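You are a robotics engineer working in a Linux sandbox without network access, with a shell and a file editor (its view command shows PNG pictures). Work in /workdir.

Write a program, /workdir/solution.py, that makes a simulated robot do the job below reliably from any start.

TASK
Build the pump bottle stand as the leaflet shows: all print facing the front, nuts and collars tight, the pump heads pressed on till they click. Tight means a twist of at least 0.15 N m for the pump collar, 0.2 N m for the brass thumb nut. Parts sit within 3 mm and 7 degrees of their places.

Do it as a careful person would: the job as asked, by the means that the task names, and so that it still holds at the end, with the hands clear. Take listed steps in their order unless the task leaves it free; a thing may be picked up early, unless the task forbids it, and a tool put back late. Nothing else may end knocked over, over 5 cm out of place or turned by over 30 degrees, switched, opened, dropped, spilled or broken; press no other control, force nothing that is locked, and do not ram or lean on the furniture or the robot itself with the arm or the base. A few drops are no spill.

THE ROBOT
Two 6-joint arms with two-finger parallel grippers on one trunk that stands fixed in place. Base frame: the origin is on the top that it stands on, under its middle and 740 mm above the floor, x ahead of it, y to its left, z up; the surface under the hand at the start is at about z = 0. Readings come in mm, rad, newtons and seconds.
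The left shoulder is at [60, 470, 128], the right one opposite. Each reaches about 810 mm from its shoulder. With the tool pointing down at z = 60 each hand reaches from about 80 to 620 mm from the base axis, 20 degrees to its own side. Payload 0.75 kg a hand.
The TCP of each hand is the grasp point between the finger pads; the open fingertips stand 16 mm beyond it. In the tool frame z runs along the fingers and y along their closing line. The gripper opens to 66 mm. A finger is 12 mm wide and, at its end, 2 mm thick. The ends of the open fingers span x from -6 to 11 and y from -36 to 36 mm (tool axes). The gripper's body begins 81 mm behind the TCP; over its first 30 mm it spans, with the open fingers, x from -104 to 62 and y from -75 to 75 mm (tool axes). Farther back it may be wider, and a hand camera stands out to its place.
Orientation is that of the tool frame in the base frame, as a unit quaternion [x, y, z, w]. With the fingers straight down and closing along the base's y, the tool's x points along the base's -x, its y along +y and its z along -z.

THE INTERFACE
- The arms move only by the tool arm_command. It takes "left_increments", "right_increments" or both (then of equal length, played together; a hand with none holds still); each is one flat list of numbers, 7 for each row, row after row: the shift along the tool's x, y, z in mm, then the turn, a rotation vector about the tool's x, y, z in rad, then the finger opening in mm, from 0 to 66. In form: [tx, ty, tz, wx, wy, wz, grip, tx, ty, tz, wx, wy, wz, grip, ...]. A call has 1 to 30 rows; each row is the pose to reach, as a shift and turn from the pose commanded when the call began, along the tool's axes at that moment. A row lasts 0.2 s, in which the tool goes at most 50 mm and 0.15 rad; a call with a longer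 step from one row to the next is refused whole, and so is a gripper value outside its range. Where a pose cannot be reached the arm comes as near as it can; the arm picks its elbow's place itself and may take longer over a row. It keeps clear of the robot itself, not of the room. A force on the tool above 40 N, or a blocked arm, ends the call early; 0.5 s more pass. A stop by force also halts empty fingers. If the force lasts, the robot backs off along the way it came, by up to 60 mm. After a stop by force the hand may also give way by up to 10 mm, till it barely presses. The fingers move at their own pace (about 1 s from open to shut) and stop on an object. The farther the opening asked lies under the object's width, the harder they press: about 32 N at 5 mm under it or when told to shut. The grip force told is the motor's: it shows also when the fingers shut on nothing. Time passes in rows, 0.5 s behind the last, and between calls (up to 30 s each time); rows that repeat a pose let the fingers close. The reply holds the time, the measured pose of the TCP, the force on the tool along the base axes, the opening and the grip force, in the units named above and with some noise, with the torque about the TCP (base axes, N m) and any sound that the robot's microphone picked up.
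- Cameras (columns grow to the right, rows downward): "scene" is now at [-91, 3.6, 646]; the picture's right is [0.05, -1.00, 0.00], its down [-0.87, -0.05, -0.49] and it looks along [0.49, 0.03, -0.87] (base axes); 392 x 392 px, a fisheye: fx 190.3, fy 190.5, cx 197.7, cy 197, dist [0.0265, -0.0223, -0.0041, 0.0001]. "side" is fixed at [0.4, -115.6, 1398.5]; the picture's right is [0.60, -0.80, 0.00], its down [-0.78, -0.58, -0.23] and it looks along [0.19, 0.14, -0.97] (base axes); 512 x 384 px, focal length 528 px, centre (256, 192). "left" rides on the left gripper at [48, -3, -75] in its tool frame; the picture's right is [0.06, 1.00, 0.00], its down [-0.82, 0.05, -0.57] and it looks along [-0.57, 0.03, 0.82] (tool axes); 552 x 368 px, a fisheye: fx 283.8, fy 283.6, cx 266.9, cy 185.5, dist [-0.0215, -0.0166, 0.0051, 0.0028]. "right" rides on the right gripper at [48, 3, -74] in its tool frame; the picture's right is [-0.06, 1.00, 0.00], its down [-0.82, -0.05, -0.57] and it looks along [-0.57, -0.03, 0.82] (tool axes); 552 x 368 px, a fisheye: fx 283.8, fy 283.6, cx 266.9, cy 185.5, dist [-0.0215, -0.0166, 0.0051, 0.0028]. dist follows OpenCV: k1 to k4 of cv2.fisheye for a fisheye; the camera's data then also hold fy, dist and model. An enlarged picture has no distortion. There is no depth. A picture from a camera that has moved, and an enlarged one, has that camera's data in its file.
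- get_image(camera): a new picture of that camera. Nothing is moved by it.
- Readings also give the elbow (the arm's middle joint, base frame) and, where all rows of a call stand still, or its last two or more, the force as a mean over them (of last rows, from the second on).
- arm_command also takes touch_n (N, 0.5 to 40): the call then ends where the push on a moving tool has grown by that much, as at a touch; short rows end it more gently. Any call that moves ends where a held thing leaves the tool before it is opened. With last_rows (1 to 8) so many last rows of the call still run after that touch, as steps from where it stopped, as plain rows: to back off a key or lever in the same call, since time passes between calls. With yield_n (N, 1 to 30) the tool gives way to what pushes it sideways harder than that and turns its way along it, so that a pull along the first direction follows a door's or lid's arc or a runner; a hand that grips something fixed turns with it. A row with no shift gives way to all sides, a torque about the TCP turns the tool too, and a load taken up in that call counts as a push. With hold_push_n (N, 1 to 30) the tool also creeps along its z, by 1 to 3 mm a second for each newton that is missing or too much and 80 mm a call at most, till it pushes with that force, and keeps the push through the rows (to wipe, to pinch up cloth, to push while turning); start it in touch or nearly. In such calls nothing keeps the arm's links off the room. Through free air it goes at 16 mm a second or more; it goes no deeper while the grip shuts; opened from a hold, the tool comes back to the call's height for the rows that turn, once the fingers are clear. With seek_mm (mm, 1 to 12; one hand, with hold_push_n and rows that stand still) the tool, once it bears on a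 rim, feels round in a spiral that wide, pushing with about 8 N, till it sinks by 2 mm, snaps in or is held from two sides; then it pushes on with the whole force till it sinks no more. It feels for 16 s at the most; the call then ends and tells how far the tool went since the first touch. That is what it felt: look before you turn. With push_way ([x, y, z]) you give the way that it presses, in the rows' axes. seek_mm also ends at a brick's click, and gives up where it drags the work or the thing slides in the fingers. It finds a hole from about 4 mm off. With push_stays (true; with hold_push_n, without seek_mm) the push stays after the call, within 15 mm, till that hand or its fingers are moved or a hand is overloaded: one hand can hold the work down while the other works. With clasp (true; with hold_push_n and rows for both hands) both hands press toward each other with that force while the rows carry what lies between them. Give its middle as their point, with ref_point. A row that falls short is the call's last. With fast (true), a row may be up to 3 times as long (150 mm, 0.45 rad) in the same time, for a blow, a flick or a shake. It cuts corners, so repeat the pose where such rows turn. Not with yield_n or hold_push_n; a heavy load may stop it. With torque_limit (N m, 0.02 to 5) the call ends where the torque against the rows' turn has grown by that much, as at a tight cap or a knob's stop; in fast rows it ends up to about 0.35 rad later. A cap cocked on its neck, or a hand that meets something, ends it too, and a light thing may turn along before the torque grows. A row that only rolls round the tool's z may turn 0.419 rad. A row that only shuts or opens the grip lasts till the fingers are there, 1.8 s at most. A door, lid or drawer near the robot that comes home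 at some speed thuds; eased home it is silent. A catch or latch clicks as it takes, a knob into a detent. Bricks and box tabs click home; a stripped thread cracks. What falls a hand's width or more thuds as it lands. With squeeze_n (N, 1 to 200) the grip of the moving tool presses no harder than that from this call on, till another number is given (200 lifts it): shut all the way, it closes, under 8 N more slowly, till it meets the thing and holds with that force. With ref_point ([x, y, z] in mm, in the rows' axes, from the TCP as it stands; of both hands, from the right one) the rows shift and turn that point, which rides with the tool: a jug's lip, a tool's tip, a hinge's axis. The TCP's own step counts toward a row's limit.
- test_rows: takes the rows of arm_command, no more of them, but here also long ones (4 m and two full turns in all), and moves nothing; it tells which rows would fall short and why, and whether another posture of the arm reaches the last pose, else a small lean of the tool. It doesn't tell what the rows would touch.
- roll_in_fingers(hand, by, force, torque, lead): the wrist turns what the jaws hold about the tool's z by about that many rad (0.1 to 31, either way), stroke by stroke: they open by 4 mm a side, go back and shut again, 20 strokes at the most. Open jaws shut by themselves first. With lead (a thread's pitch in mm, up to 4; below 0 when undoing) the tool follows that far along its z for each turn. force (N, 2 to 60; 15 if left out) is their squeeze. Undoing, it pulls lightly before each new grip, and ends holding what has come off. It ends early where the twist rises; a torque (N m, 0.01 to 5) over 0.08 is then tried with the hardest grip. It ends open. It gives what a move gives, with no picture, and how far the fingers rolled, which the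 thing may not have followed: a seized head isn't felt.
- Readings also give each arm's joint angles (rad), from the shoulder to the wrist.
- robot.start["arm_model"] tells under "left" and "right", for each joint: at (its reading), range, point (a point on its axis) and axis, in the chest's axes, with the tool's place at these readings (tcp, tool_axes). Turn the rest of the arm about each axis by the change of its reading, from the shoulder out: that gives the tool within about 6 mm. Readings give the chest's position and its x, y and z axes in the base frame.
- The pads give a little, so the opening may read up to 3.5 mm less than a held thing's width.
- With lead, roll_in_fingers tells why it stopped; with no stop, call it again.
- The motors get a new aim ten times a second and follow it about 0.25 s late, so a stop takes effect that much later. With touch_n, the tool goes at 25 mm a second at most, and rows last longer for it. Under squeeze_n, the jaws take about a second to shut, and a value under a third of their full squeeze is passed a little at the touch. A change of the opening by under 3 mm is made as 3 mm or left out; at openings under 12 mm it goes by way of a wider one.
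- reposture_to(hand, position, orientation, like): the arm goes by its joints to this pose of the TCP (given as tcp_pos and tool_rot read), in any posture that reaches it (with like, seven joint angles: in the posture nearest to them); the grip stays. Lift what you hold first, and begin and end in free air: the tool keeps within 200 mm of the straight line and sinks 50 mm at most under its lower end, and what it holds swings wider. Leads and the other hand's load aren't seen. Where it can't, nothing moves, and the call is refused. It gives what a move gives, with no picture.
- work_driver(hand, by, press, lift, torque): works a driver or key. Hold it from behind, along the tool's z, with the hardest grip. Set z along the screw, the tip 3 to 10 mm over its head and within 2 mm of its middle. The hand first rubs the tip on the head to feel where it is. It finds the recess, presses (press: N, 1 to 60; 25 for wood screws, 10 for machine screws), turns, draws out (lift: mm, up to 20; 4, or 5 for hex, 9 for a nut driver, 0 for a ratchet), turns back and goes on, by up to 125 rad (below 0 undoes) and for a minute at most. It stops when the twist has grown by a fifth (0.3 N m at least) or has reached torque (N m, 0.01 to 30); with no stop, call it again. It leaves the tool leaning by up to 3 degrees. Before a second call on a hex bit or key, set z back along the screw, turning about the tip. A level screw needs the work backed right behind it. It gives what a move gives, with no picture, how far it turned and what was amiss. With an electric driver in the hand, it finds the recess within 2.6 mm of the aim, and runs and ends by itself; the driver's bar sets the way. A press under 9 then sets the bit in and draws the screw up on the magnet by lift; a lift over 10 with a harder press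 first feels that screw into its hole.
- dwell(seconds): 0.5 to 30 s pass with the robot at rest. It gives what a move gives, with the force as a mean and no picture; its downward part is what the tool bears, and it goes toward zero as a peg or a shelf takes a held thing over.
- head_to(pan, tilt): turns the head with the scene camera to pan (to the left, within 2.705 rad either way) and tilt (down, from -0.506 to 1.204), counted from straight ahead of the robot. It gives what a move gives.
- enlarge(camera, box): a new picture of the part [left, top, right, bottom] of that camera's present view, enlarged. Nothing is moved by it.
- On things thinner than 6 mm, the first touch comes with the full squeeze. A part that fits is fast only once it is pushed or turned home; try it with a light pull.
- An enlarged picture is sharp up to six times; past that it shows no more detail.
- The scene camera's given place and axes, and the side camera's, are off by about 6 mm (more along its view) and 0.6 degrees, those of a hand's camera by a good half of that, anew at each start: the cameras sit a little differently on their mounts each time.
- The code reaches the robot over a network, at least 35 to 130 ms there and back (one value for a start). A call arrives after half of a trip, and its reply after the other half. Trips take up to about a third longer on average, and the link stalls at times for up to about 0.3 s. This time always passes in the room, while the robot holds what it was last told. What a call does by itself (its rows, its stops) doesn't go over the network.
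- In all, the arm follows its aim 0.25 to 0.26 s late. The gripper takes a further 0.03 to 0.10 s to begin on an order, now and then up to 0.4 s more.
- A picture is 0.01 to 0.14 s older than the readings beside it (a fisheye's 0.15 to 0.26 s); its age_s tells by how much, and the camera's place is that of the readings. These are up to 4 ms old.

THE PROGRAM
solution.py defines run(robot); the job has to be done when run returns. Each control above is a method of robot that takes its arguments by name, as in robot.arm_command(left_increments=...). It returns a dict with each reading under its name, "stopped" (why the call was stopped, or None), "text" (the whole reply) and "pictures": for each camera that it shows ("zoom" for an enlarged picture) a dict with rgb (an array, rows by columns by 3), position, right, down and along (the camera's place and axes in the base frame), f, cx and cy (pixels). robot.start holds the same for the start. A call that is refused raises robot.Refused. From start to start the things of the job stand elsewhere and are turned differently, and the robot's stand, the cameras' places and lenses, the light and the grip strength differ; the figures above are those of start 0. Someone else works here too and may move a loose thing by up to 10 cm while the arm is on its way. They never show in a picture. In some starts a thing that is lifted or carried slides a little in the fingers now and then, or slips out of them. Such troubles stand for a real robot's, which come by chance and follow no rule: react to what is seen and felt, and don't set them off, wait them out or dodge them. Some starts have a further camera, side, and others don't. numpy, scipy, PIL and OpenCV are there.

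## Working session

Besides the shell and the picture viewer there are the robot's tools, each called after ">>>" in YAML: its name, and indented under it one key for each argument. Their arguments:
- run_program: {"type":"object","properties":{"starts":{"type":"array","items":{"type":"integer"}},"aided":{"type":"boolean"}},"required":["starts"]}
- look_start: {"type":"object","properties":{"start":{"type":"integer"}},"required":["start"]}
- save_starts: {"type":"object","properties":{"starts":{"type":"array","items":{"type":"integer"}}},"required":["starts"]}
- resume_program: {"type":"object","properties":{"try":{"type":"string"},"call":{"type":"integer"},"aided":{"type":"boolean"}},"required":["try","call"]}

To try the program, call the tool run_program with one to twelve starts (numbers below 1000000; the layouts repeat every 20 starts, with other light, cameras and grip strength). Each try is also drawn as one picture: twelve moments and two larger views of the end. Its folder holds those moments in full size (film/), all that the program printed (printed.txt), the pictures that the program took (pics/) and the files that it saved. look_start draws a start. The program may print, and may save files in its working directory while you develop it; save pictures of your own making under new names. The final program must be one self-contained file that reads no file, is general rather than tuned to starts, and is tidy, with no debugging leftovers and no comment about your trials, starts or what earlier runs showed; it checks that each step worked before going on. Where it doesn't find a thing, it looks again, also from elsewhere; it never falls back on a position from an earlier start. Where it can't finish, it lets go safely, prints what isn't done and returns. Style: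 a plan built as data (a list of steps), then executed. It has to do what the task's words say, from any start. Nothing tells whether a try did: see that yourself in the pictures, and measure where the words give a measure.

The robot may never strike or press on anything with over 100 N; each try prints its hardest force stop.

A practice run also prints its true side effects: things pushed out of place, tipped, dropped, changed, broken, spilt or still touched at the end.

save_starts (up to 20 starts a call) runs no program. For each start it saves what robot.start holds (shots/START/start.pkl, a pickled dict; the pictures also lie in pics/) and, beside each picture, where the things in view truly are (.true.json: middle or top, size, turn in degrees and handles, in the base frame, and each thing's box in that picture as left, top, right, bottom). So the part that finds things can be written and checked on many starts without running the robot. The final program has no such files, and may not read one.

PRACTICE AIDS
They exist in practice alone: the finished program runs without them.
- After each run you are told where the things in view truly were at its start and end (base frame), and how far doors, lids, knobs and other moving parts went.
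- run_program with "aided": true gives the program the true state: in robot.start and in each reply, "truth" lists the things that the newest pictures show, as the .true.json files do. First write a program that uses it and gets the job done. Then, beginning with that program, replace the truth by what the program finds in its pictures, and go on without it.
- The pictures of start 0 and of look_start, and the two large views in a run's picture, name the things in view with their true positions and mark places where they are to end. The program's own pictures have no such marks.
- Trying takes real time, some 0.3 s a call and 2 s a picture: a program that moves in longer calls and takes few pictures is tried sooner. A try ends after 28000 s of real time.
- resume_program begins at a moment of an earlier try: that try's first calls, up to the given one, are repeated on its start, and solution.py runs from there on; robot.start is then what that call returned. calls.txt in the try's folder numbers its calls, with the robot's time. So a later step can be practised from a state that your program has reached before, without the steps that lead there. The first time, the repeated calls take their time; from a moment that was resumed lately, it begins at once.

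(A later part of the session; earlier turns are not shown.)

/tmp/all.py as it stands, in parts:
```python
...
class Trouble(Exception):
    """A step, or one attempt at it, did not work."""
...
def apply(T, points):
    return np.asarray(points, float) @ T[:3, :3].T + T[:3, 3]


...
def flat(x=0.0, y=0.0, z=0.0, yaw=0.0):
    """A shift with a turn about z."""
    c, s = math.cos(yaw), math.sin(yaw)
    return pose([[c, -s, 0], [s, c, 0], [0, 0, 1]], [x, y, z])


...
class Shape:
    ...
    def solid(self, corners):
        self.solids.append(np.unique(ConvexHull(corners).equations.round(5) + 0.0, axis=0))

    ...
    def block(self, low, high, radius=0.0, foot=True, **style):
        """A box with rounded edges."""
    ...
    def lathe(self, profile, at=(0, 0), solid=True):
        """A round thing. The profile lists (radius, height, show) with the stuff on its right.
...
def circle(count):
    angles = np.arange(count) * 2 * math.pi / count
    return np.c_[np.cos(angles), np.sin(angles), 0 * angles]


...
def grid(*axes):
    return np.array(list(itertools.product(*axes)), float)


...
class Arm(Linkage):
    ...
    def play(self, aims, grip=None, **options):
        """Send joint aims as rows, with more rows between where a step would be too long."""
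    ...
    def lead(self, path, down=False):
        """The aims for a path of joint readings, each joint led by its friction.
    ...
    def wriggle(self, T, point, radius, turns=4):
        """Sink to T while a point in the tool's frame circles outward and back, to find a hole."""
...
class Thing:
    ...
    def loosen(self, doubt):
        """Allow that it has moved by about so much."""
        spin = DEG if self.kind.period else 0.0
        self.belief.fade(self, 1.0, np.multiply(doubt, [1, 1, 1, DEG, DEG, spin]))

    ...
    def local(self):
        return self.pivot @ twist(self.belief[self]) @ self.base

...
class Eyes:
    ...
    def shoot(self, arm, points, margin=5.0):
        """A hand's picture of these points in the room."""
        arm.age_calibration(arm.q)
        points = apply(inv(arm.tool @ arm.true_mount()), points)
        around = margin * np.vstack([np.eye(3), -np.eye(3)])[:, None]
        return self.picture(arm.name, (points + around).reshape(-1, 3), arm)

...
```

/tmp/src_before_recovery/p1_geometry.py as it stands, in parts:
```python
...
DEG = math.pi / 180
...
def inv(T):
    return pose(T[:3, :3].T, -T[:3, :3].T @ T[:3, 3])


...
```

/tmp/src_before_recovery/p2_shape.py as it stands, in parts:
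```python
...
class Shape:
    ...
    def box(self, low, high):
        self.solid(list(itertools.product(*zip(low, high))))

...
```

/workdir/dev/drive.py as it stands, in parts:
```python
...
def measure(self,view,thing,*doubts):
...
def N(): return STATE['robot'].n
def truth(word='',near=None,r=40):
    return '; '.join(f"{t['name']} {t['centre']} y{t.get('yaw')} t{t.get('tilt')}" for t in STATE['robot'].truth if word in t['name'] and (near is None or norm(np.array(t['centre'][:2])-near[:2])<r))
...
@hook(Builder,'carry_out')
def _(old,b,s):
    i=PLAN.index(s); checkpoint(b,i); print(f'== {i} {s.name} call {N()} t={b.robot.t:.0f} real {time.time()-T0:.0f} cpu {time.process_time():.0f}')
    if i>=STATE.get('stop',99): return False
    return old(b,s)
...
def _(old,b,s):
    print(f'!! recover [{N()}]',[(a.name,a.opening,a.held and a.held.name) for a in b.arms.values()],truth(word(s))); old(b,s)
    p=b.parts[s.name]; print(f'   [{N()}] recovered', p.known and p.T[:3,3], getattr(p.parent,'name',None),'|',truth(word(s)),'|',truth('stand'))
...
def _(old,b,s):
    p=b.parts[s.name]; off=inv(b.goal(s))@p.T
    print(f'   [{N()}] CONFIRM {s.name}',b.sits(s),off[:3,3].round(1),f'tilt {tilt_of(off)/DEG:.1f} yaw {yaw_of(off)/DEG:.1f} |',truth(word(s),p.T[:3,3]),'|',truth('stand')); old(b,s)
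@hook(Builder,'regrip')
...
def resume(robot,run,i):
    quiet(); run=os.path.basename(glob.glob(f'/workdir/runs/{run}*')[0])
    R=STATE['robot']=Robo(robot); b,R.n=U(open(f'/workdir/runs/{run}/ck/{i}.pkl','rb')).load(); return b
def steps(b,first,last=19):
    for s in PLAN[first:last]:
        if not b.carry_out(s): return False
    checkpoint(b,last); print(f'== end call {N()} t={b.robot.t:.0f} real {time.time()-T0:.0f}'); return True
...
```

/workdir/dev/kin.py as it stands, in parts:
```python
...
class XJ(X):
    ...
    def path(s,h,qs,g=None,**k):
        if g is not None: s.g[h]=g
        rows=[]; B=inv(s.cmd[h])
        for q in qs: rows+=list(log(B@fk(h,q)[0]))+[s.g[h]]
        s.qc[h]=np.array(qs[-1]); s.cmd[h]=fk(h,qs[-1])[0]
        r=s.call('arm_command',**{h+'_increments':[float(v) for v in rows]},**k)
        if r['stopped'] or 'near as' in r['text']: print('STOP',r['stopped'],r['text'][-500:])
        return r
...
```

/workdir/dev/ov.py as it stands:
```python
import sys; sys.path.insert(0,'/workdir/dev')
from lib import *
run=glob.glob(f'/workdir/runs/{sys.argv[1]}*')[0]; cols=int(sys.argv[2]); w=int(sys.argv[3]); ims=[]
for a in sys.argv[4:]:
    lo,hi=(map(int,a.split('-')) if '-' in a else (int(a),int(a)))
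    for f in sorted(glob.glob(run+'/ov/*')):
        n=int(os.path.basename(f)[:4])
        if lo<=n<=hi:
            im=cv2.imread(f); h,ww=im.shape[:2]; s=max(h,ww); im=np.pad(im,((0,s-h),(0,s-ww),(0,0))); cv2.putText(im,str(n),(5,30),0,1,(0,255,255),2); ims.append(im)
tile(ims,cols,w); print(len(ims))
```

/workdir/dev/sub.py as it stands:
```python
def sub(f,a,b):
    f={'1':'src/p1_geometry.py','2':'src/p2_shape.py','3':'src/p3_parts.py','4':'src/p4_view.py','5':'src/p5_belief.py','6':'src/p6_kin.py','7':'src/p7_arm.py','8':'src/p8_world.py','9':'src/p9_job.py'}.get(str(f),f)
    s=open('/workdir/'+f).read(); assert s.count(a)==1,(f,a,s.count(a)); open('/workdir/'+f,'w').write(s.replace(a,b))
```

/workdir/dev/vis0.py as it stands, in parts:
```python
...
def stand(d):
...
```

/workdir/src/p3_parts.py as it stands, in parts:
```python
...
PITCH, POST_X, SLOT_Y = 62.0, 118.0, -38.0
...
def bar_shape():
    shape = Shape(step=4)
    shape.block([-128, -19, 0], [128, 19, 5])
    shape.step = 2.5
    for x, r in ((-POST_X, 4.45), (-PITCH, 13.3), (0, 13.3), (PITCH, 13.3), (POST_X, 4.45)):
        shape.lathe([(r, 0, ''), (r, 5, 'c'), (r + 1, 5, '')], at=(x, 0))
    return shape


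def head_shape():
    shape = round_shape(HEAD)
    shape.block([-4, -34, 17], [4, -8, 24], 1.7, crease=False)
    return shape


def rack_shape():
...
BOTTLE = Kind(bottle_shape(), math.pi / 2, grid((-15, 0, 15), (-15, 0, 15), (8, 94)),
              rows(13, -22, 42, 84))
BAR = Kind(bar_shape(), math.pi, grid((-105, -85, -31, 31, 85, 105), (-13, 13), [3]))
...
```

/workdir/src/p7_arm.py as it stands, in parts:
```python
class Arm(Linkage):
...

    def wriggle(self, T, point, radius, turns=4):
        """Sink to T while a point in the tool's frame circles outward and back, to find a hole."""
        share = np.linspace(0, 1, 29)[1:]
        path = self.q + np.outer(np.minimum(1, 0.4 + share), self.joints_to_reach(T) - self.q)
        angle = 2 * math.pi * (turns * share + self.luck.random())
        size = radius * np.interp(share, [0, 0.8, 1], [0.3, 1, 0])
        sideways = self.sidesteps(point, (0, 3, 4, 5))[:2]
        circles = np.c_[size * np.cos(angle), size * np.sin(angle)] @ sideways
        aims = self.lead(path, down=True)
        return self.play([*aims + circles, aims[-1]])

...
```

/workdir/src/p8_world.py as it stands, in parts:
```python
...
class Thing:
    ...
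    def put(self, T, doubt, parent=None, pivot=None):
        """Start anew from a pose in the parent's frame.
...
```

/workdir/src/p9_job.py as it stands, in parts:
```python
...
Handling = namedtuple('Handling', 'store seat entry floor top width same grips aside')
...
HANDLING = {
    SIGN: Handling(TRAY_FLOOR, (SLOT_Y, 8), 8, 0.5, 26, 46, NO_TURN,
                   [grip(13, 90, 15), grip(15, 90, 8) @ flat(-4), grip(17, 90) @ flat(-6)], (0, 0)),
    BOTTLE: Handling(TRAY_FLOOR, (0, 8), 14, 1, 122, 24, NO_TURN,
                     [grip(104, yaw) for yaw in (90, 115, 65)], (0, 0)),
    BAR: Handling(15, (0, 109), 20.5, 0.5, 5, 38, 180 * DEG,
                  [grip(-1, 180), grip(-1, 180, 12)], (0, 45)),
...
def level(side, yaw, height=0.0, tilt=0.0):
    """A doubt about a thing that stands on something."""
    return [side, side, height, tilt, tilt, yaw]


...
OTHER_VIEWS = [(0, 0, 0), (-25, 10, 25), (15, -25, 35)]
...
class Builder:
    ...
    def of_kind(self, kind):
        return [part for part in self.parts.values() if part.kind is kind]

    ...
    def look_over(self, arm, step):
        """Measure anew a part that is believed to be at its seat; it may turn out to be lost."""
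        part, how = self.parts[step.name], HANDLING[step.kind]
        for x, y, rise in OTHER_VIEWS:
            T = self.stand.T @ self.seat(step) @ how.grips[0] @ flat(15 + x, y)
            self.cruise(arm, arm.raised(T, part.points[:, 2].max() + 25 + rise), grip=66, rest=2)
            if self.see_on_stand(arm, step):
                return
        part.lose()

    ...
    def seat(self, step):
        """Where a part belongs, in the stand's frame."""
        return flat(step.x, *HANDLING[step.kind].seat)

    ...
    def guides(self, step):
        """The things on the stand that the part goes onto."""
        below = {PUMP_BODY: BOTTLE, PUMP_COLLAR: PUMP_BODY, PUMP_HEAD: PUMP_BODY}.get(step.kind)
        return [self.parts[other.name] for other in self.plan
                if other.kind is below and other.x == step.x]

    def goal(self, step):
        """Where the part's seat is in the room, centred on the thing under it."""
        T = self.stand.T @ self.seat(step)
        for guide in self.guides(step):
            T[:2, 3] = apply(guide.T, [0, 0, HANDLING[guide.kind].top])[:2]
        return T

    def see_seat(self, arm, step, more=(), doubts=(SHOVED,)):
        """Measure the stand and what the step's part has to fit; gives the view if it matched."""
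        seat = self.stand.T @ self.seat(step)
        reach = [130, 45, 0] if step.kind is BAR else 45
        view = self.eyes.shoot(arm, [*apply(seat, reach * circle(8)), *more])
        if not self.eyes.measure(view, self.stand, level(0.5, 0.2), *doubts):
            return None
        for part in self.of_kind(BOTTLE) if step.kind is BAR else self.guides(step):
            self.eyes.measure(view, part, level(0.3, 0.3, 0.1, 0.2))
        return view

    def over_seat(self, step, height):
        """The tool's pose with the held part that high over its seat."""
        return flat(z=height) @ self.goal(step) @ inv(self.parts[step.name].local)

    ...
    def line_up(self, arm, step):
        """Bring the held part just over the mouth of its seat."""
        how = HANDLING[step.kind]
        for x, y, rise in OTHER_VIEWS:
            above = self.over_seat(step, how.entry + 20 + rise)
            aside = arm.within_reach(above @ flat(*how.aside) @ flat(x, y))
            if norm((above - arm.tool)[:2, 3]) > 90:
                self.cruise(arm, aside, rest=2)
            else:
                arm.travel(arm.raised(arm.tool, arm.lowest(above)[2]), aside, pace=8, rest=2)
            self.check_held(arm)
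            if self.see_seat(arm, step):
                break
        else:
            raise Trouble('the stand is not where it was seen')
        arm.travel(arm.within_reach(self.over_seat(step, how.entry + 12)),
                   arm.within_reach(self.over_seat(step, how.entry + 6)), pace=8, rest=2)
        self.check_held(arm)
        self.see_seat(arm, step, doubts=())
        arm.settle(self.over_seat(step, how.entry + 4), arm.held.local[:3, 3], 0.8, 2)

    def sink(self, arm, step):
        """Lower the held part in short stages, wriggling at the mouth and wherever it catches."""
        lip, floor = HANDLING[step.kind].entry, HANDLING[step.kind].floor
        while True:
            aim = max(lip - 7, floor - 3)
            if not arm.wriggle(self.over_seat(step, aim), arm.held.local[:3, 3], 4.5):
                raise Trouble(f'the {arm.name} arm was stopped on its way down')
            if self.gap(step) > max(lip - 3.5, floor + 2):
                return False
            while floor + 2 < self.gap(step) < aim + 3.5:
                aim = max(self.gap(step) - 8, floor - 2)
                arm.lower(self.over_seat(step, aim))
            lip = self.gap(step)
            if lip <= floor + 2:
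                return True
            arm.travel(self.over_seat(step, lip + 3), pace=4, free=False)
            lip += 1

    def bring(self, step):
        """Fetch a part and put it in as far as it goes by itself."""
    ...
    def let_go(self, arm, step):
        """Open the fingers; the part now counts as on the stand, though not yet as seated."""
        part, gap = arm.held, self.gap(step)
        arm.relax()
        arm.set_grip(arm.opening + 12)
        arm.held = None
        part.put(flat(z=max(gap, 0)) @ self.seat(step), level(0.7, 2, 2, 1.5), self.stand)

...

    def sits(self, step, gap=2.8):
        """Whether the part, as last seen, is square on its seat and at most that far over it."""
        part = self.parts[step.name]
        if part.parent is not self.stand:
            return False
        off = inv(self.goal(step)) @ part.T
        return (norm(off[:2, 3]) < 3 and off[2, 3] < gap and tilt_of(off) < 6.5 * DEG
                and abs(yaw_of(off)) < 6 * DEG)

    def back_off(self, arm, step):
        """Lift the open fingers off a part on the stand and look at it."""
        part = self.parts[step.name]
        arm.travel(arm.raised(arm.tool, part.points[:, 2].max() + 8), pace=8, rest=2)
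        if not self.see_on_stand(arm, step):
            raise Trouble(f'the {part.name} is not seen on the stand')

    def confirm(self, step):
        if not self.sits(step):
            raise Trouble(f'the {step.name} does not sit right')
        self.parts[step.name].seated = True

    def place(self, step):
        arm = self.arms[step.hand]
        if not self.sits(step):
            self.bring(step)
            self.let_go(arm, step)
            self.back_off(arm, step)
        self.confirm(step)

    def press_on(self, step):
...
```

View /workdir/pics/t.png

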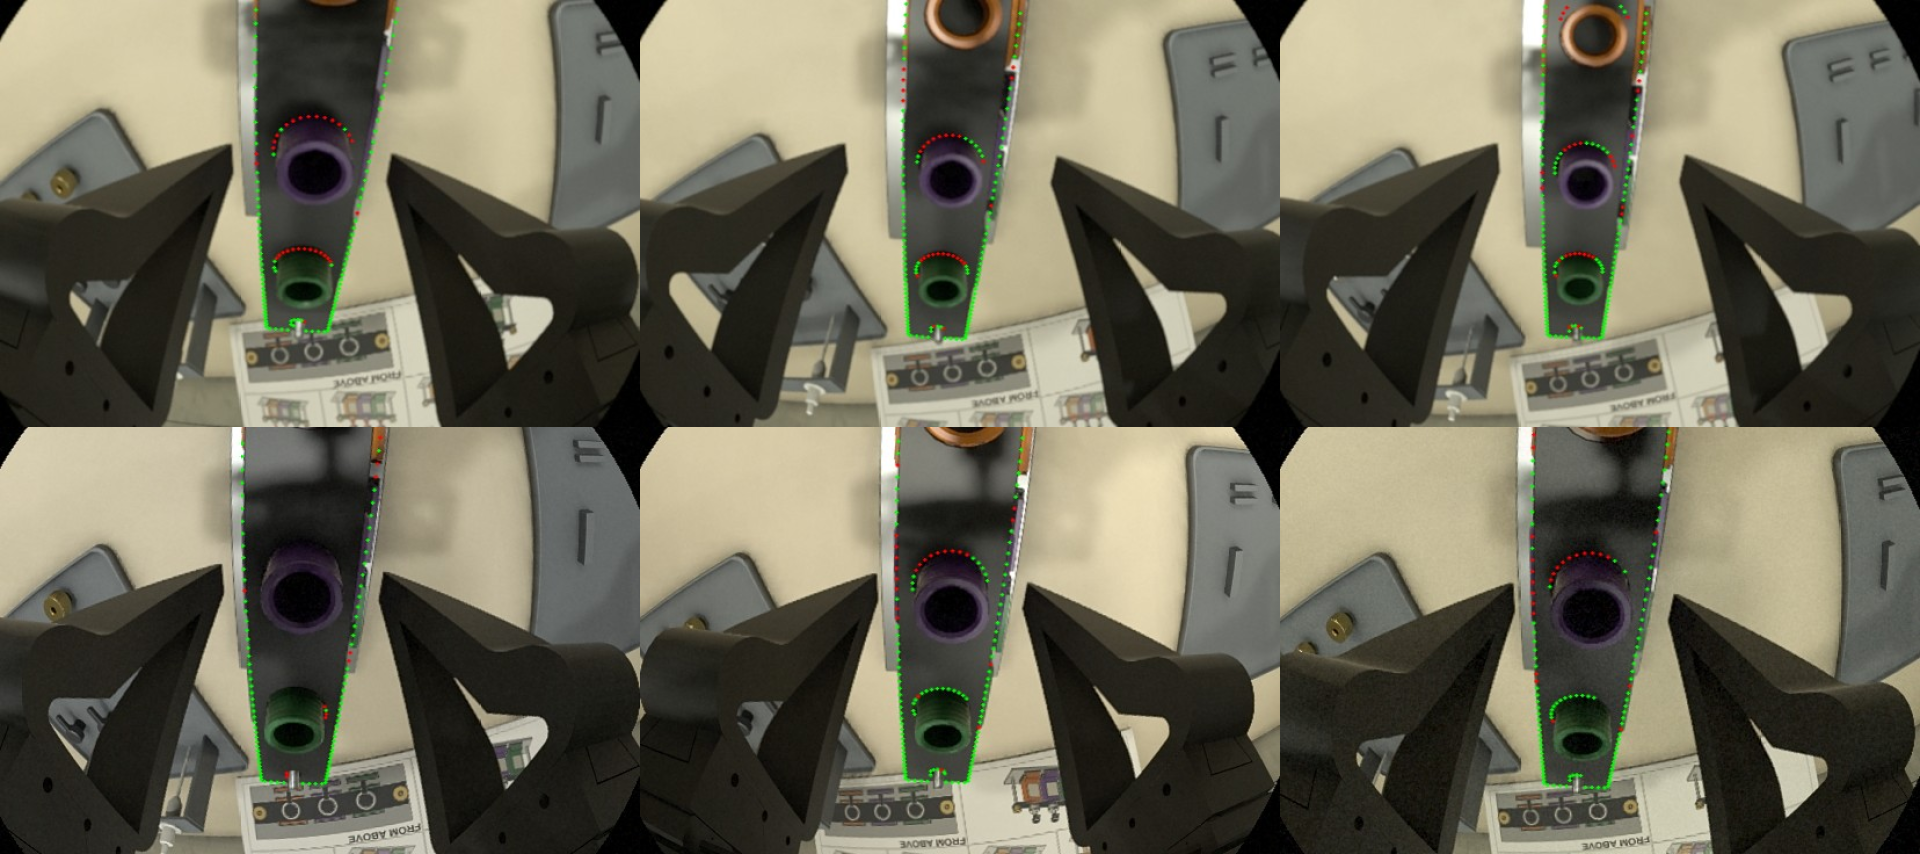

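```bash
cd /workdir; cat > /tmp/e.py <<'E'
from sub import sub
sub(3,'''    shape.block([-128, -19, 0], [128, 19, 5])
    shape.step = 2.5
    for x, r in ((-POST_X, 4.45), (-PITCH, 13.3), (0, 13.3), (PITCH, 13.3), (POST_X, 4.45)):
        shape.lathe([(r, 0, ''), (r, 5, 'c'), (r + 1, 5, '')], at=(x, 0))
    return shape
''','''    shape.block([-128, -19, 0], [128, 19, 5])
    shape.step, shape.solids, hole = 2.5, [], 13.3
    for x, r in ((-POST_X, 4.45), (-PITCH, hole), (0, hole), (PITCH, hole), (POST_X, 4.45)):
        shape.lathe([(r, 0, ''), (r, 5, 'c'), (r + 1, 5, '')], at=(x, 0))
    for side in (1, -1):
        shape.box([-128, side * hole, 0], [128, side * 19, 5])
        shape.box([side * (PITCH + hole), -19, 0], [side * 128, 19, 5])
        shape.box([side * hole, -19, 0], [side * (PITCH - hole), 19, 5])
    corner = [(a * hole, b * hole, z) for a, b in ((1, 1), (1, 0.41), (0.41, 1)) for z in (0, 5)]
    for x, yaw in grid((-PITCH, 0, PITCH), (0, 90, 180, 270)):
        shape.solid(apply(flat(x, yaw=yaw * DEG), corner))
    return shape
''')
sub(7,'''    def wriggle(self, T, point, radius, turns=4):
        """Sink to T while a point in the tool's frame circles outward and back, to find a hole."""
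''','''    def wriggle(self, T, point, radius, swing=0.0, turns=4):
        """Sink to T while a point in the tool's frame circles outward and back, to find a hole.

        Meanwhile the wrist turns to and fro by up to swing.
        """
''')
sub(7,'''        aims = self.lead(path, down=True)
        return self.play([*aims + circles''','''        circles[:, 5] += swing * size / radius * np.sin(0.62 * angle)
        aims = self.lead(path, down=True)
        return self.play([*aims + circles''')
sub(9,"BAR: Handling(15, (0, 109), 20.5, 0.5,","BAR: Handling(15, (0, 109), 20.5, 4,")
sub(9,'''        reach = [130, 45, 0] if step.kind is BAR else 45
        view = self.eyes.shoot(arm, [*apply(seat, reach * circle(8)), *more])
        if not self.eyes.measure(view, self.stand, level(0.5, 0.2), *doubts):''','''        reach, yaw = ([130, 45, 0], 0.8) if step.kind is BAR else (45, 0.2)
        view = self.eyes.shoot(arm, [*apply(seat, reach * circle(8)), *more])
        if not self.eyes.measure(view, self.stand, level(0.5, yaw), *doubts):''')
sub(9,'''        while True:
            aim = max(lip - 7, floor - 3)
            if not arm.wriggle(self.over_seat(step, aim), arm.held.local[:3, 3], 4.5):''','''        swing = 3 * DEG if step.kind is BAR else 0.0
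        while True:
            aim = max(lip - 7, floor - 3)
            if not arm.wriggle(self.over_seat(step, aim), arm.held.local[:3, 3], 4.5, swing):''')
sub(9,'''    def confirm(self, step):
        if not self.sits(step):
            raise Trouble(f'the {step.name} does not sit right')
        self.parts[step.name].seated = True

    def place(self, step):
        arm = self.arms[step.hand]
        if not self.sits(step):
            self.bring(step)
            self.let_go(arm, step)
            self.back_off(arm, step)
        self.confirm(step)
''','''    def confirm(self, step, gap=2.8):
        part = self.parts[step.name]
        if not self.sits(step, gap):
            raise Trouble(f'the {step.name} does not sit right')
        if part.kind is BAR:
            part.put(self.seat(step), level(0.7, 0.3), self.stand)
        part.seated = True

    def place(self, step):
        """Set a part into its seat; once it is that far in, it goes the rest of the way by itself."""
        arm, gap = self.arms[step.hand], HANDLING[step.kind].floor + 2.3
        if not self.sits(step, gap):
            self.bring(step)
            self.let_go(arm, step)
            self.back_off(arm, step)
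        self.confirm(step, gap)
''')
sub(9,"    def sits(self, step, gap=2.8):","    def sits(self, step, gap):")
sub(9,'''        for x, y, rise in OTHER_VIEWS:
            T = self.stand.T @ self.seat(step) @ how.grips[0] @ flat(15 + x, y)
''','''        part.put(flat(z=max(self.gap(step), 0) / 2) @ self.seat(step), level(0.7, 2, 3, 1.5), self.stand)
        for x, y, rise in OTHER_VIEWS:
            T = self.stand.T @ self.seat(step) @ how.grips[0] @ flat(15 + x, how.aside[1] + y)
''')
sub('dev/drive.py','''def _(old,b,s):
    p=b.parts[s.name]; off=inv(b.goal(s))@p.T
    print(f'   [{N()}] CONFIRM {s.name}',b.sits(s),''','''def _(old,b,s,gap=2.8):
    p=b.parts[s.name]; off=inv(b.goal(s))@p.T
    print(f'   [{N()}] CONFIRM {s.name}',b.sits(s,gap),''')
sub('dev/drive.py',"truth('stand')); old(b,s)","truth('stand')); old(b,s,gap)")
E
PYTHONPATH=dev python3 /tmp/e.py
cat > solution.py <<'E'
import sys; sys.path.insert(0,'/workdir/dev')
import drive
def run(robot):
    b=drive.resume(robot,'050_start218',7); drive.steps(b,7,8)
E
python3 -c "
import sys; sys.path.insert(0,'dev'); import drive"
```

```text
(no output)
```

>>> resume_program:
  try: "050_start218"
  call: 276
  aided: true

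```text
start 218: the program ran to its end; ended at 672 s after 27 calls; force stops 0; side effects: none; picture: runs/051_start218/film.png
truly, at the start (base frame, mm): bottle stand middle [261.0, -18.0, 62.0], turned 177.0 degrees; shampoo bottle middle [425.0, 275.0, 65.0], turned -90.0 degrees; shampoo sign middle [250.0, 205.0, 17.0], turned -90.0 degrees; pump body middle [440.0, -250.0, 72.0], turned -90.0 degrees; conditioner bottle middle [425.0, 191.0, 65.0], turned -90.0 degrees; conditioner sign middle [250.0, 345.0, 17.0], turned -90.0 degrees; pump body middle [440.0, -320.0, 72.0], turned -90.0 degrees; body wash bottle middle [425.0, 359.0, 65.0], turned -90.0 degrees; body wash sign middle [250.0, 275.0, 17.0], turned -90.0 degrees; pump body middle [440.0, -390.0, 72.0], turned -90.0 degrees; locking bar middle [325.0, 275.0, 18.0], turned -90.0 degrees; pump collar middle [305.0, -250.0, 13.0], turned -90.0 degrees; pump head middle [364.0, -250.0, 17.0], turned -90.0 degrees; pump collar middle [305.0, -320.0, 13.0], turned -90.0 degrees; pump head middle [364.0, -320.0, 17.0], turned -90.0 degrees; pump collar middle [305.0, -390.0, 13.0], turned -90.0 degrees
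truly, at the end (base frame, mm): bottle stand middle [248.0, 8.0, 62.0], turned 159.0 degrees; shampoo bottle middle [306.0, -14.0, 69.0], turned 159.0 degrees; shampoo sign middle [320.0, 21.0, 21.0], turned 159.0 degrees; pump body middle [440.0, -250.0, 72.0], turned -90.0 degrees; conditioner bottle middle [248.0, 8.0, 69.0], turned 159.0 degrees; conditioner sign middle [262.0, 43.0, 21.0], turned 159.0 degrees; pump body middle [440.0, -320.0, 72.0], turned -90.0 degrees; body wash bottle middle [190.0, 30.0, 69.0], turned 160.0 degrees; body wash sign middle [204.0, 65.0, 21.0], turned 159.0 degrees; pump body middle [440.0, -390.0, 72.0], turned -90.0 degrees; locking bar middle [247.0, 8.0, 111.0], turned -21.0 degrees; pump collar middle [305.0, -250.0, 13.0], turned -90.0 degrees; pump head middle [364.0, -250.0, 17.0], turned -90.0 degrees; pump collar middle [305.0, -320.0, 13.0], turned -90.0 degrees; pump head middle [364.0, -320.0, 17.0], turned -90.0 degrees; pump collar middle [305.0, -390.0, 13.0], turned -90.0 degrees
```

```bash
cd /workdir; cut -c1-170 runs/051*/log.txt; python3 dev/ov.py 051 3 620 290-293
```

```text
== 7 locking bar call 276 t=0 real 626 cpu 1
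   [280] see locking bar: ok 0.97 s1.7 d=[ 0.1  1.8 -1. ] [ 0.2 -0.2  0.2]
   [282] see locking bar: ok 0.93 s1.9 d=[-0.2 -0.2  0.4] [-0.  -0.2 -0.1]
   [282] settle True 0 calls miss [-0.1  0.7  0.8] -> [-0.1  0.7  0.8] 0.4deg strain 1.1
   [283] settle True 0 calls miss [ 0.1  0.8 -0. ] -> [ 0.1  0.8 -0. ] 0.1deg strain 0.9
   [284] grip 0 -> 36.9 force 27.6
   [286] see locking bar (held): ok 0.96 s0.3 d=[ 0.  -0.   0.2] [ 0.2 -0.3 -0. ]
   [289] see locking bar (held): ok 0.96 s0.4 d=[0.1 0.  0.1] [-0.1 -0.   0. ]
   [290] see stand: ok 0.83/0.83 s4.2 d=[-0.3  2.8 -0.4] [ 0.4 -0.  -1.6]
   [290] see conditioner bottle: ok 0.96 s1.9 d=[0.1 0.2 0.3] [ 0.4 -0.   0.2]
   [290] see body wash bottle: ok 0.98 s2.8 d=[0.  0.9 0.3] [-0.3 -0.   0.4]
   [292] see locking bar (held): ok 0.93 s0.4 d=[ 0.1 -0.  -0. ] [ 0.1  0.  -0. ]
   [293] see stand: ok 0.71 s2.0 d=[-0.6  0.4  0.2] [0.  0.  1.5]
   [293] see shampoo bottle: ok 1.00 s0.0 d=[-0. -0. -0.] [ 0. -0.  0.]
   [293] see conditioner bottle: ok 0.61 s0.4 d=[-0.1 -0.   0.1] [-0.1  0.  -0. ]
   [293] settle True 4 calls miss [ 0.7 -0.2  1.1] -> [ 0.7 -0.4  1.6] 0.1deg strain 5.9
   [299] sink True [1.22 0.78 1.14] [ 0.4 -2.1  6.9]
   [301] grip 49 -> 49.0 force 0.1
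   [303] see stand: ok 0.94 s1.8 d=[0.2 0.4 0.4] [ 0.2  0.  -0.2]
   [303] see shampoo bottle: ok 0.97 s1.2 d=[0.2 0.2 0.3] [ 0.2  0.2 -0.2]
   [303] see conditioner bottle: ok 0.96 s1.9 d=[-0.   0.4  0.5] [ 0.3  0.2 -0.3]
   [303] see locking bar: ok 0.80/0.81 s2.7 d=[ 1.6  1.1 -1.8] [-1.1  0.  -0.3]
   [303] CONFIRM locking bar True [ 1.5  1.  -0.7] tilt 1.1 yaw -0.3 | locking bar [247.0, 8.0, 111.0] y-21.0 t0 | bottle stand [248.0, 8.0, 62.0] y159.0 t0
== end call 303 t=672 real 690
7
```

View /workdir/pics/t.png

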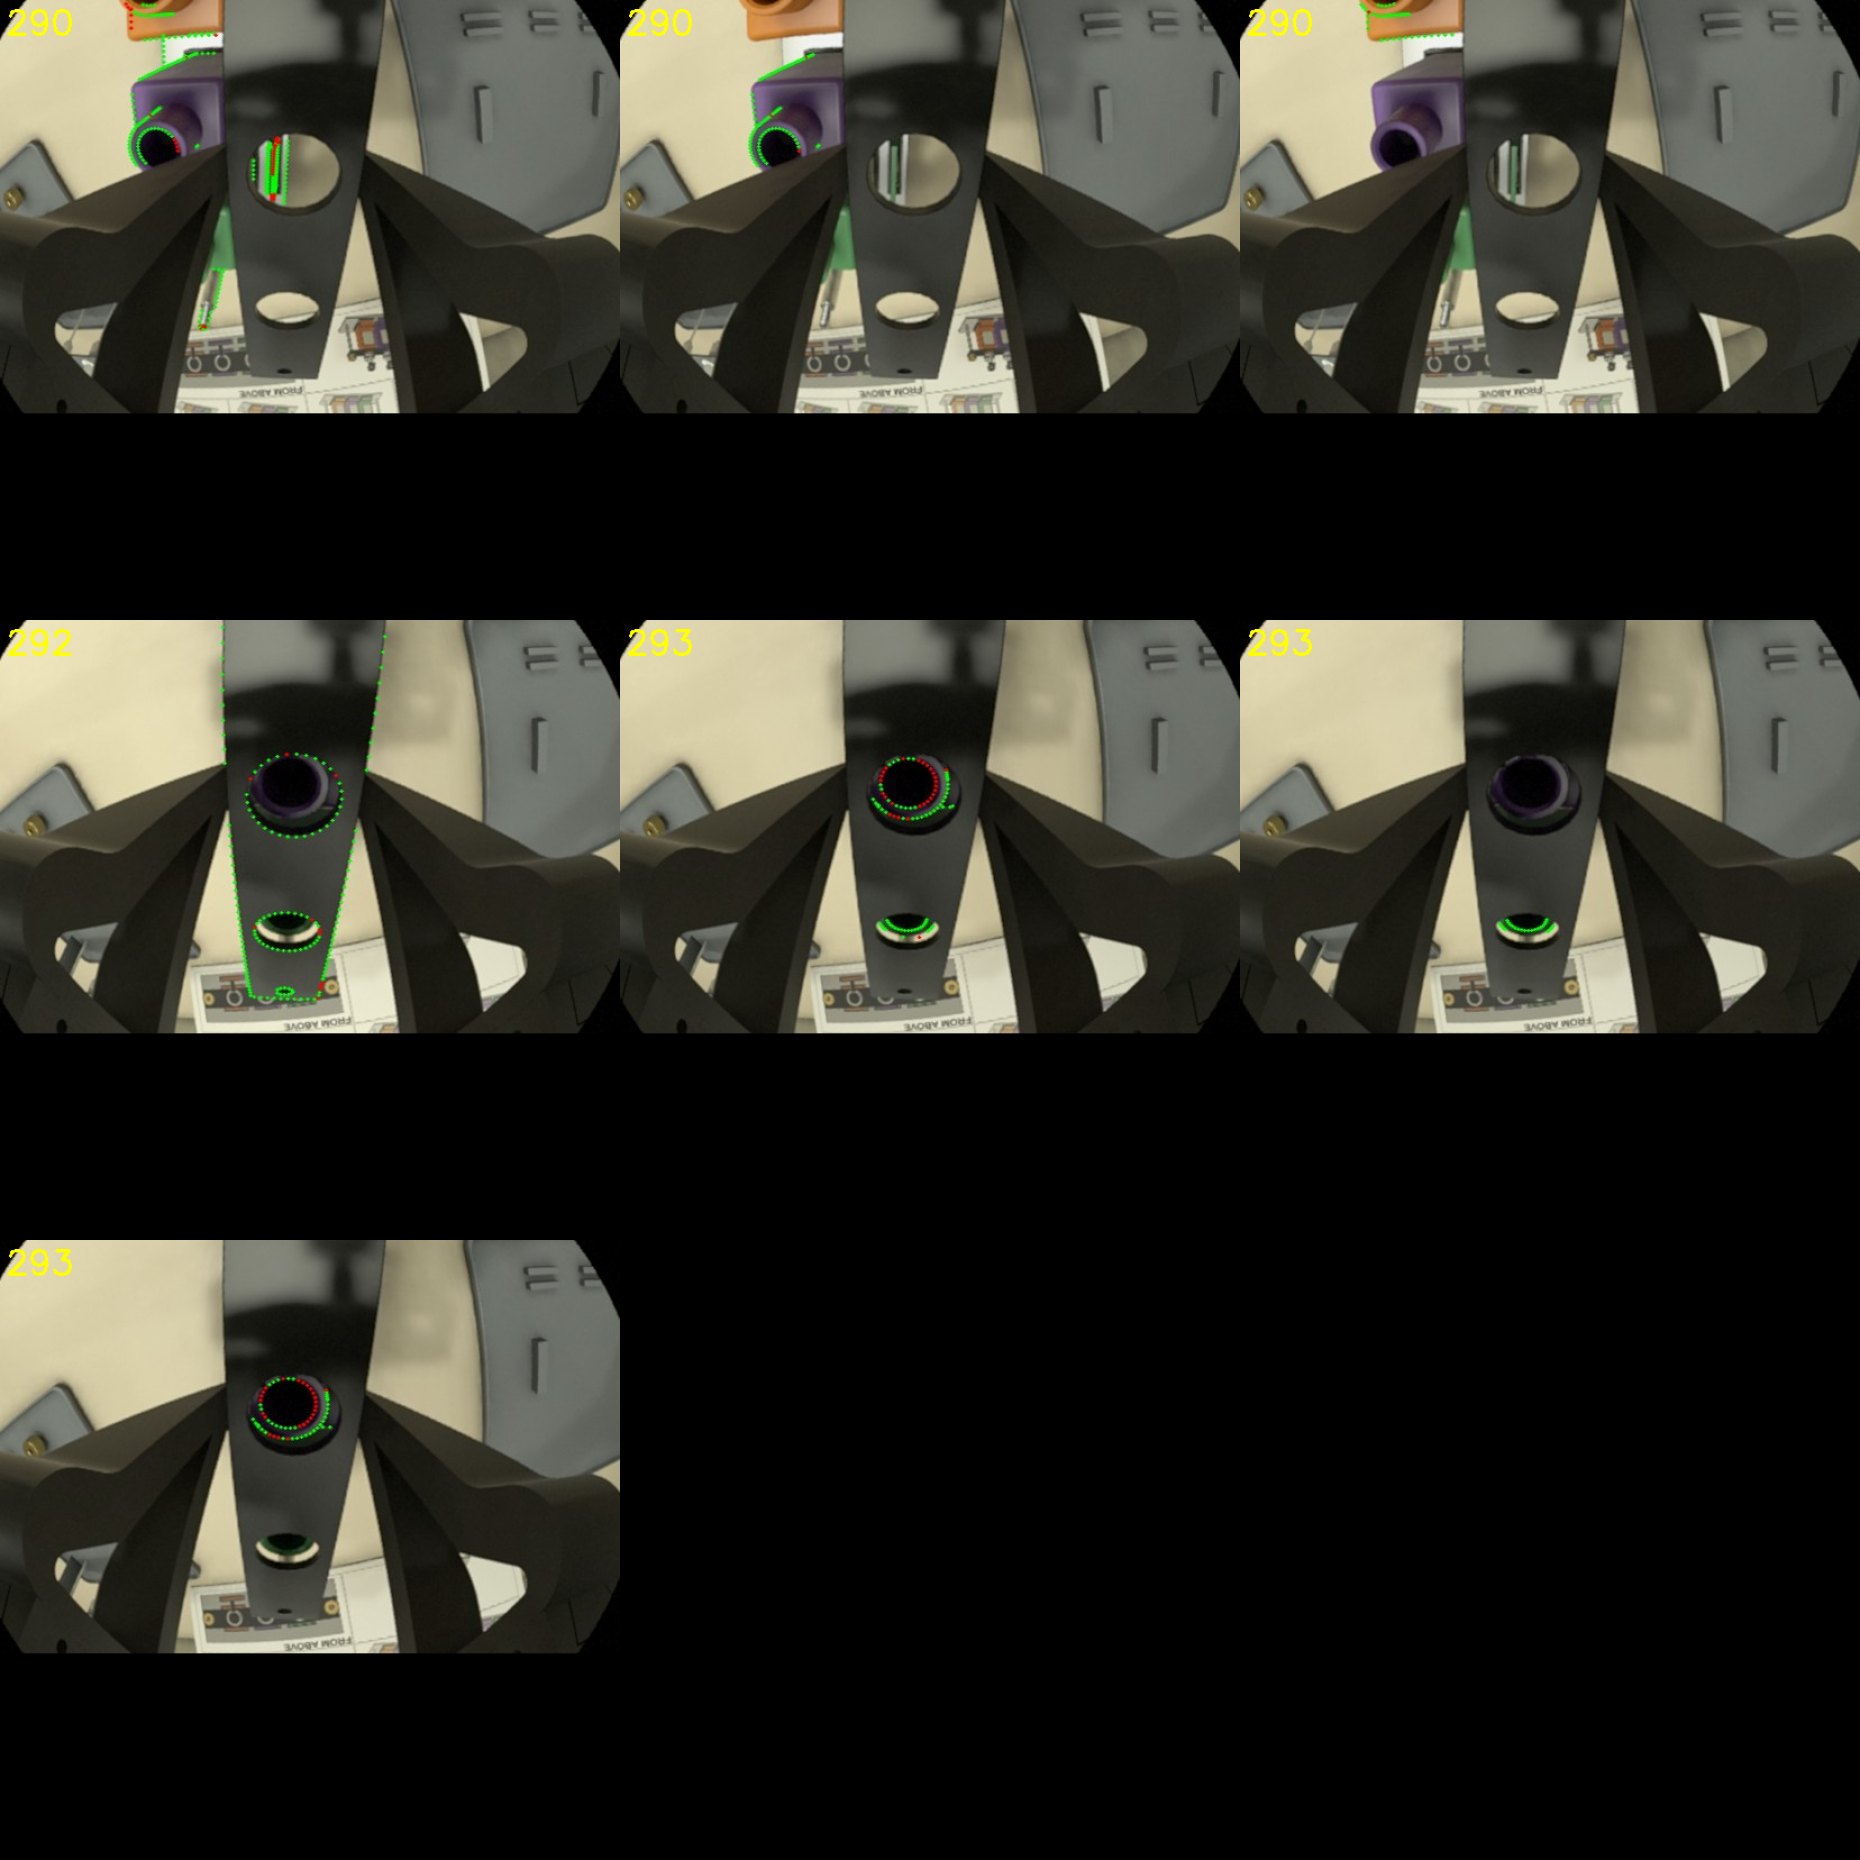

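```bash
cd /workdir; cat > /tmp/e.py <<'E'
from sub import sub
sub(9,'''        reach, yaw = ([130, 45, 0], 0.8) if step.kind is BAR else (45, 0.2)
        view = self.eyes.shoot(arm, [*apply(seat, reach * circle(8)), *more])
        if not self.eyes.measure(view, self.stand, level(0.5, yaw), *doubts):
            return None
        for part in self.of_kind(BOTTLE) if step.kind is BAR else self.guides(step):''','''        reach = [130, 45, 0] if step.kind is BAR else 45
        view = self.eyes.shoot(arm, [*apply(seat, reach * circle(8)), *more])
        if not self.eyes.measure(view, self.stand, level(0.5, 0.2), *doubts):
            return None
        for part in self.guides(step):''')
sub(9,'''        how = HANDLING[step.kind]
        for x, y, rise in OTHER_VIEWS:
            above =''','''        how = HANDLING[step.kind]
        if step.kind is BAR:
            self.stand.loosen(level(0, 0.8))
        for x, y, rise in OTHER_VIEWS:
            above =''')
sub(9,'''        if part.kind is BAR:
            part.put(self.seat(step), level(0.7, 0.3), self.stand)''','''        if part.kind in (BOTTLE, BAR):
            part.put(self.seat(step), level(0.5, 0.5), self.stand)''')
E
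PYTHONPATH=dev python3 /tmp/e.py
sed -n '/^== 9/,$p' runs/050_start216/log.txt | cut -c1-170 | head -30; sed -n '/^== 9/,$p' runs/050_start224/log.txt | cut -c1-170 | head -12; python3 dev/ov.py 050_start216 3 500 392-402
```

```text
== 9 right thumb nut call 392 t=817 real 1475 cpu 132
   [396] see right thumb nut: FAIL 0.09/0.42 s3.4 d=[ -6.3 -27.1  -0.3] [-0.  0.  0.]
right thumb nut: the right thumb nut is not where it was seen
!! recover [396] [('left', 49.0, None), ('right', 44.5, None)] 
   [401] recovered False None |  | bottle stand [242.0, 0.0, 62.0] y157.0 t0
   [404] spot shampoo pump body (array([ 446.51, -198.24,  103.31]), 0, 1)
   [404] spot conditioner pump body (array([ 446.47, -268.59,  103.35]), 0, 0)
   [404] spot body wash pump body (array([ 446.31, -338.91,  103.36]), 0, 0)
   [404] spot rack (array([ 443.  , -266.57,    0.5 ]), 90, 1)
   [404] spot right thumb nut (array([ 242.85, -335.33,    4.05]), 0, 1)
   [404] spot shampoo pump head (array([ 378.42, -196.85,    3.86]), -90, 0)
   [404] spot conditioner pump head (array([ 377.96, -266.59,    4.3 ]), -90, 0)
   [404] spot body wash pump head (array([ 378.1 , -336.62,    4.08]), -90, 0)
   [404] spot shampoo pump collar (array([ 311.22, -180.82,    2.93]), 0, 0)
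   [404] spot conditioner pump collar (array([ 309.25, -267.38,    2.22]), 0, 0)
   [404] spot body wash pump collar (array([ 307.58, -336.27,    5.11]), 0, 1)
   [407] see right thumb nut: FAIL 0.55/0.55 s1.0 d=[-0.3 -2.7 -2.4] [ 0.1 -0.1 -0. ]
right thumb nut: the right thumb nut is not where it was seen
!! recover [407] [('left', 49.0, None), ('right', 44.5, None)] 
   [412] recovered False None |  | bottle stand [242.0, 0.0, 62.0] y157.0 t0
   [415] spot shampoo pump body (array([ 446.65, -198.37,  103.28]), 0, 1)
   [415] spot conditioner pump body (array([ 446.61, -268.7 ,  103.33]), 0, 0)
   [415] spot body wash pump body (array([ 446.47, -339.09,  103.36]), 0, 0)
   [415] spot rack (array([ 442.93, -266.61,    0.64]), 90, 1)
   [415] spot right thumb nut (array([ 242.22, -335.1 ,    4.53]), 0, 1)
   [415] spot shampoo pump head (array([ 378.57, -196.98,    3.78]), -90, 0)
   [415] spot conditioner pump head (array([ 378.08, -266.7 ,    4.28]), -90, 0)
   [415] spot body wash pump head (array([ 378.14, -336.73,    4.11]), -90, 0)
   [415] spot shampoo pump collar (array([ 310.79, -180.98,    3.12]), 0, 0)
   [415] spot conditioner pump collar (array([ 309.34, -267.47,    2.17]), 0, 0)
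== 9 right thumb nut call 525 t=1039 real 1927 cpu 178
   [529] see right thumb nut: FAIL 0.52/0.49 s3.8 d=[ 3.8 -3.5 -8.2] [ 0.8  1.1 -0.1]
right thumb nut: the right thumb nut is not where it was seen
!! recover [529] [('left', 49.0, None), ('right', 44.6, None)] 
   [534] recovered False None |  | bottle stand [241.0, 3.0, 62.0] y156.0 t0
   [537] spot shampoo pump body (array([ 445.1 , -203.65,  103.34]), 0, 1)
   [537] spot conditioner pump body (array([ 444.83, -274.29,  103.23]), 0, 1)
   [537] spot body wash pump body (array([ 444.19, -344.66,  103.43]), 0, 0)
   [537] spot rack (array([ 440.99, -271.96,    0.87]), 89, 1)
   [537] spot right thumb nut (array([ 234.81, -343.25,    5.54]), 0, 1)
   [537] spot shampoo pump head (array([ 376.96, -201.72,    4.05]), -90, 0)
   [537] spot conditioner pump head (array([ 376.32, -271.65,    3.94]), -90, 0)
3
```

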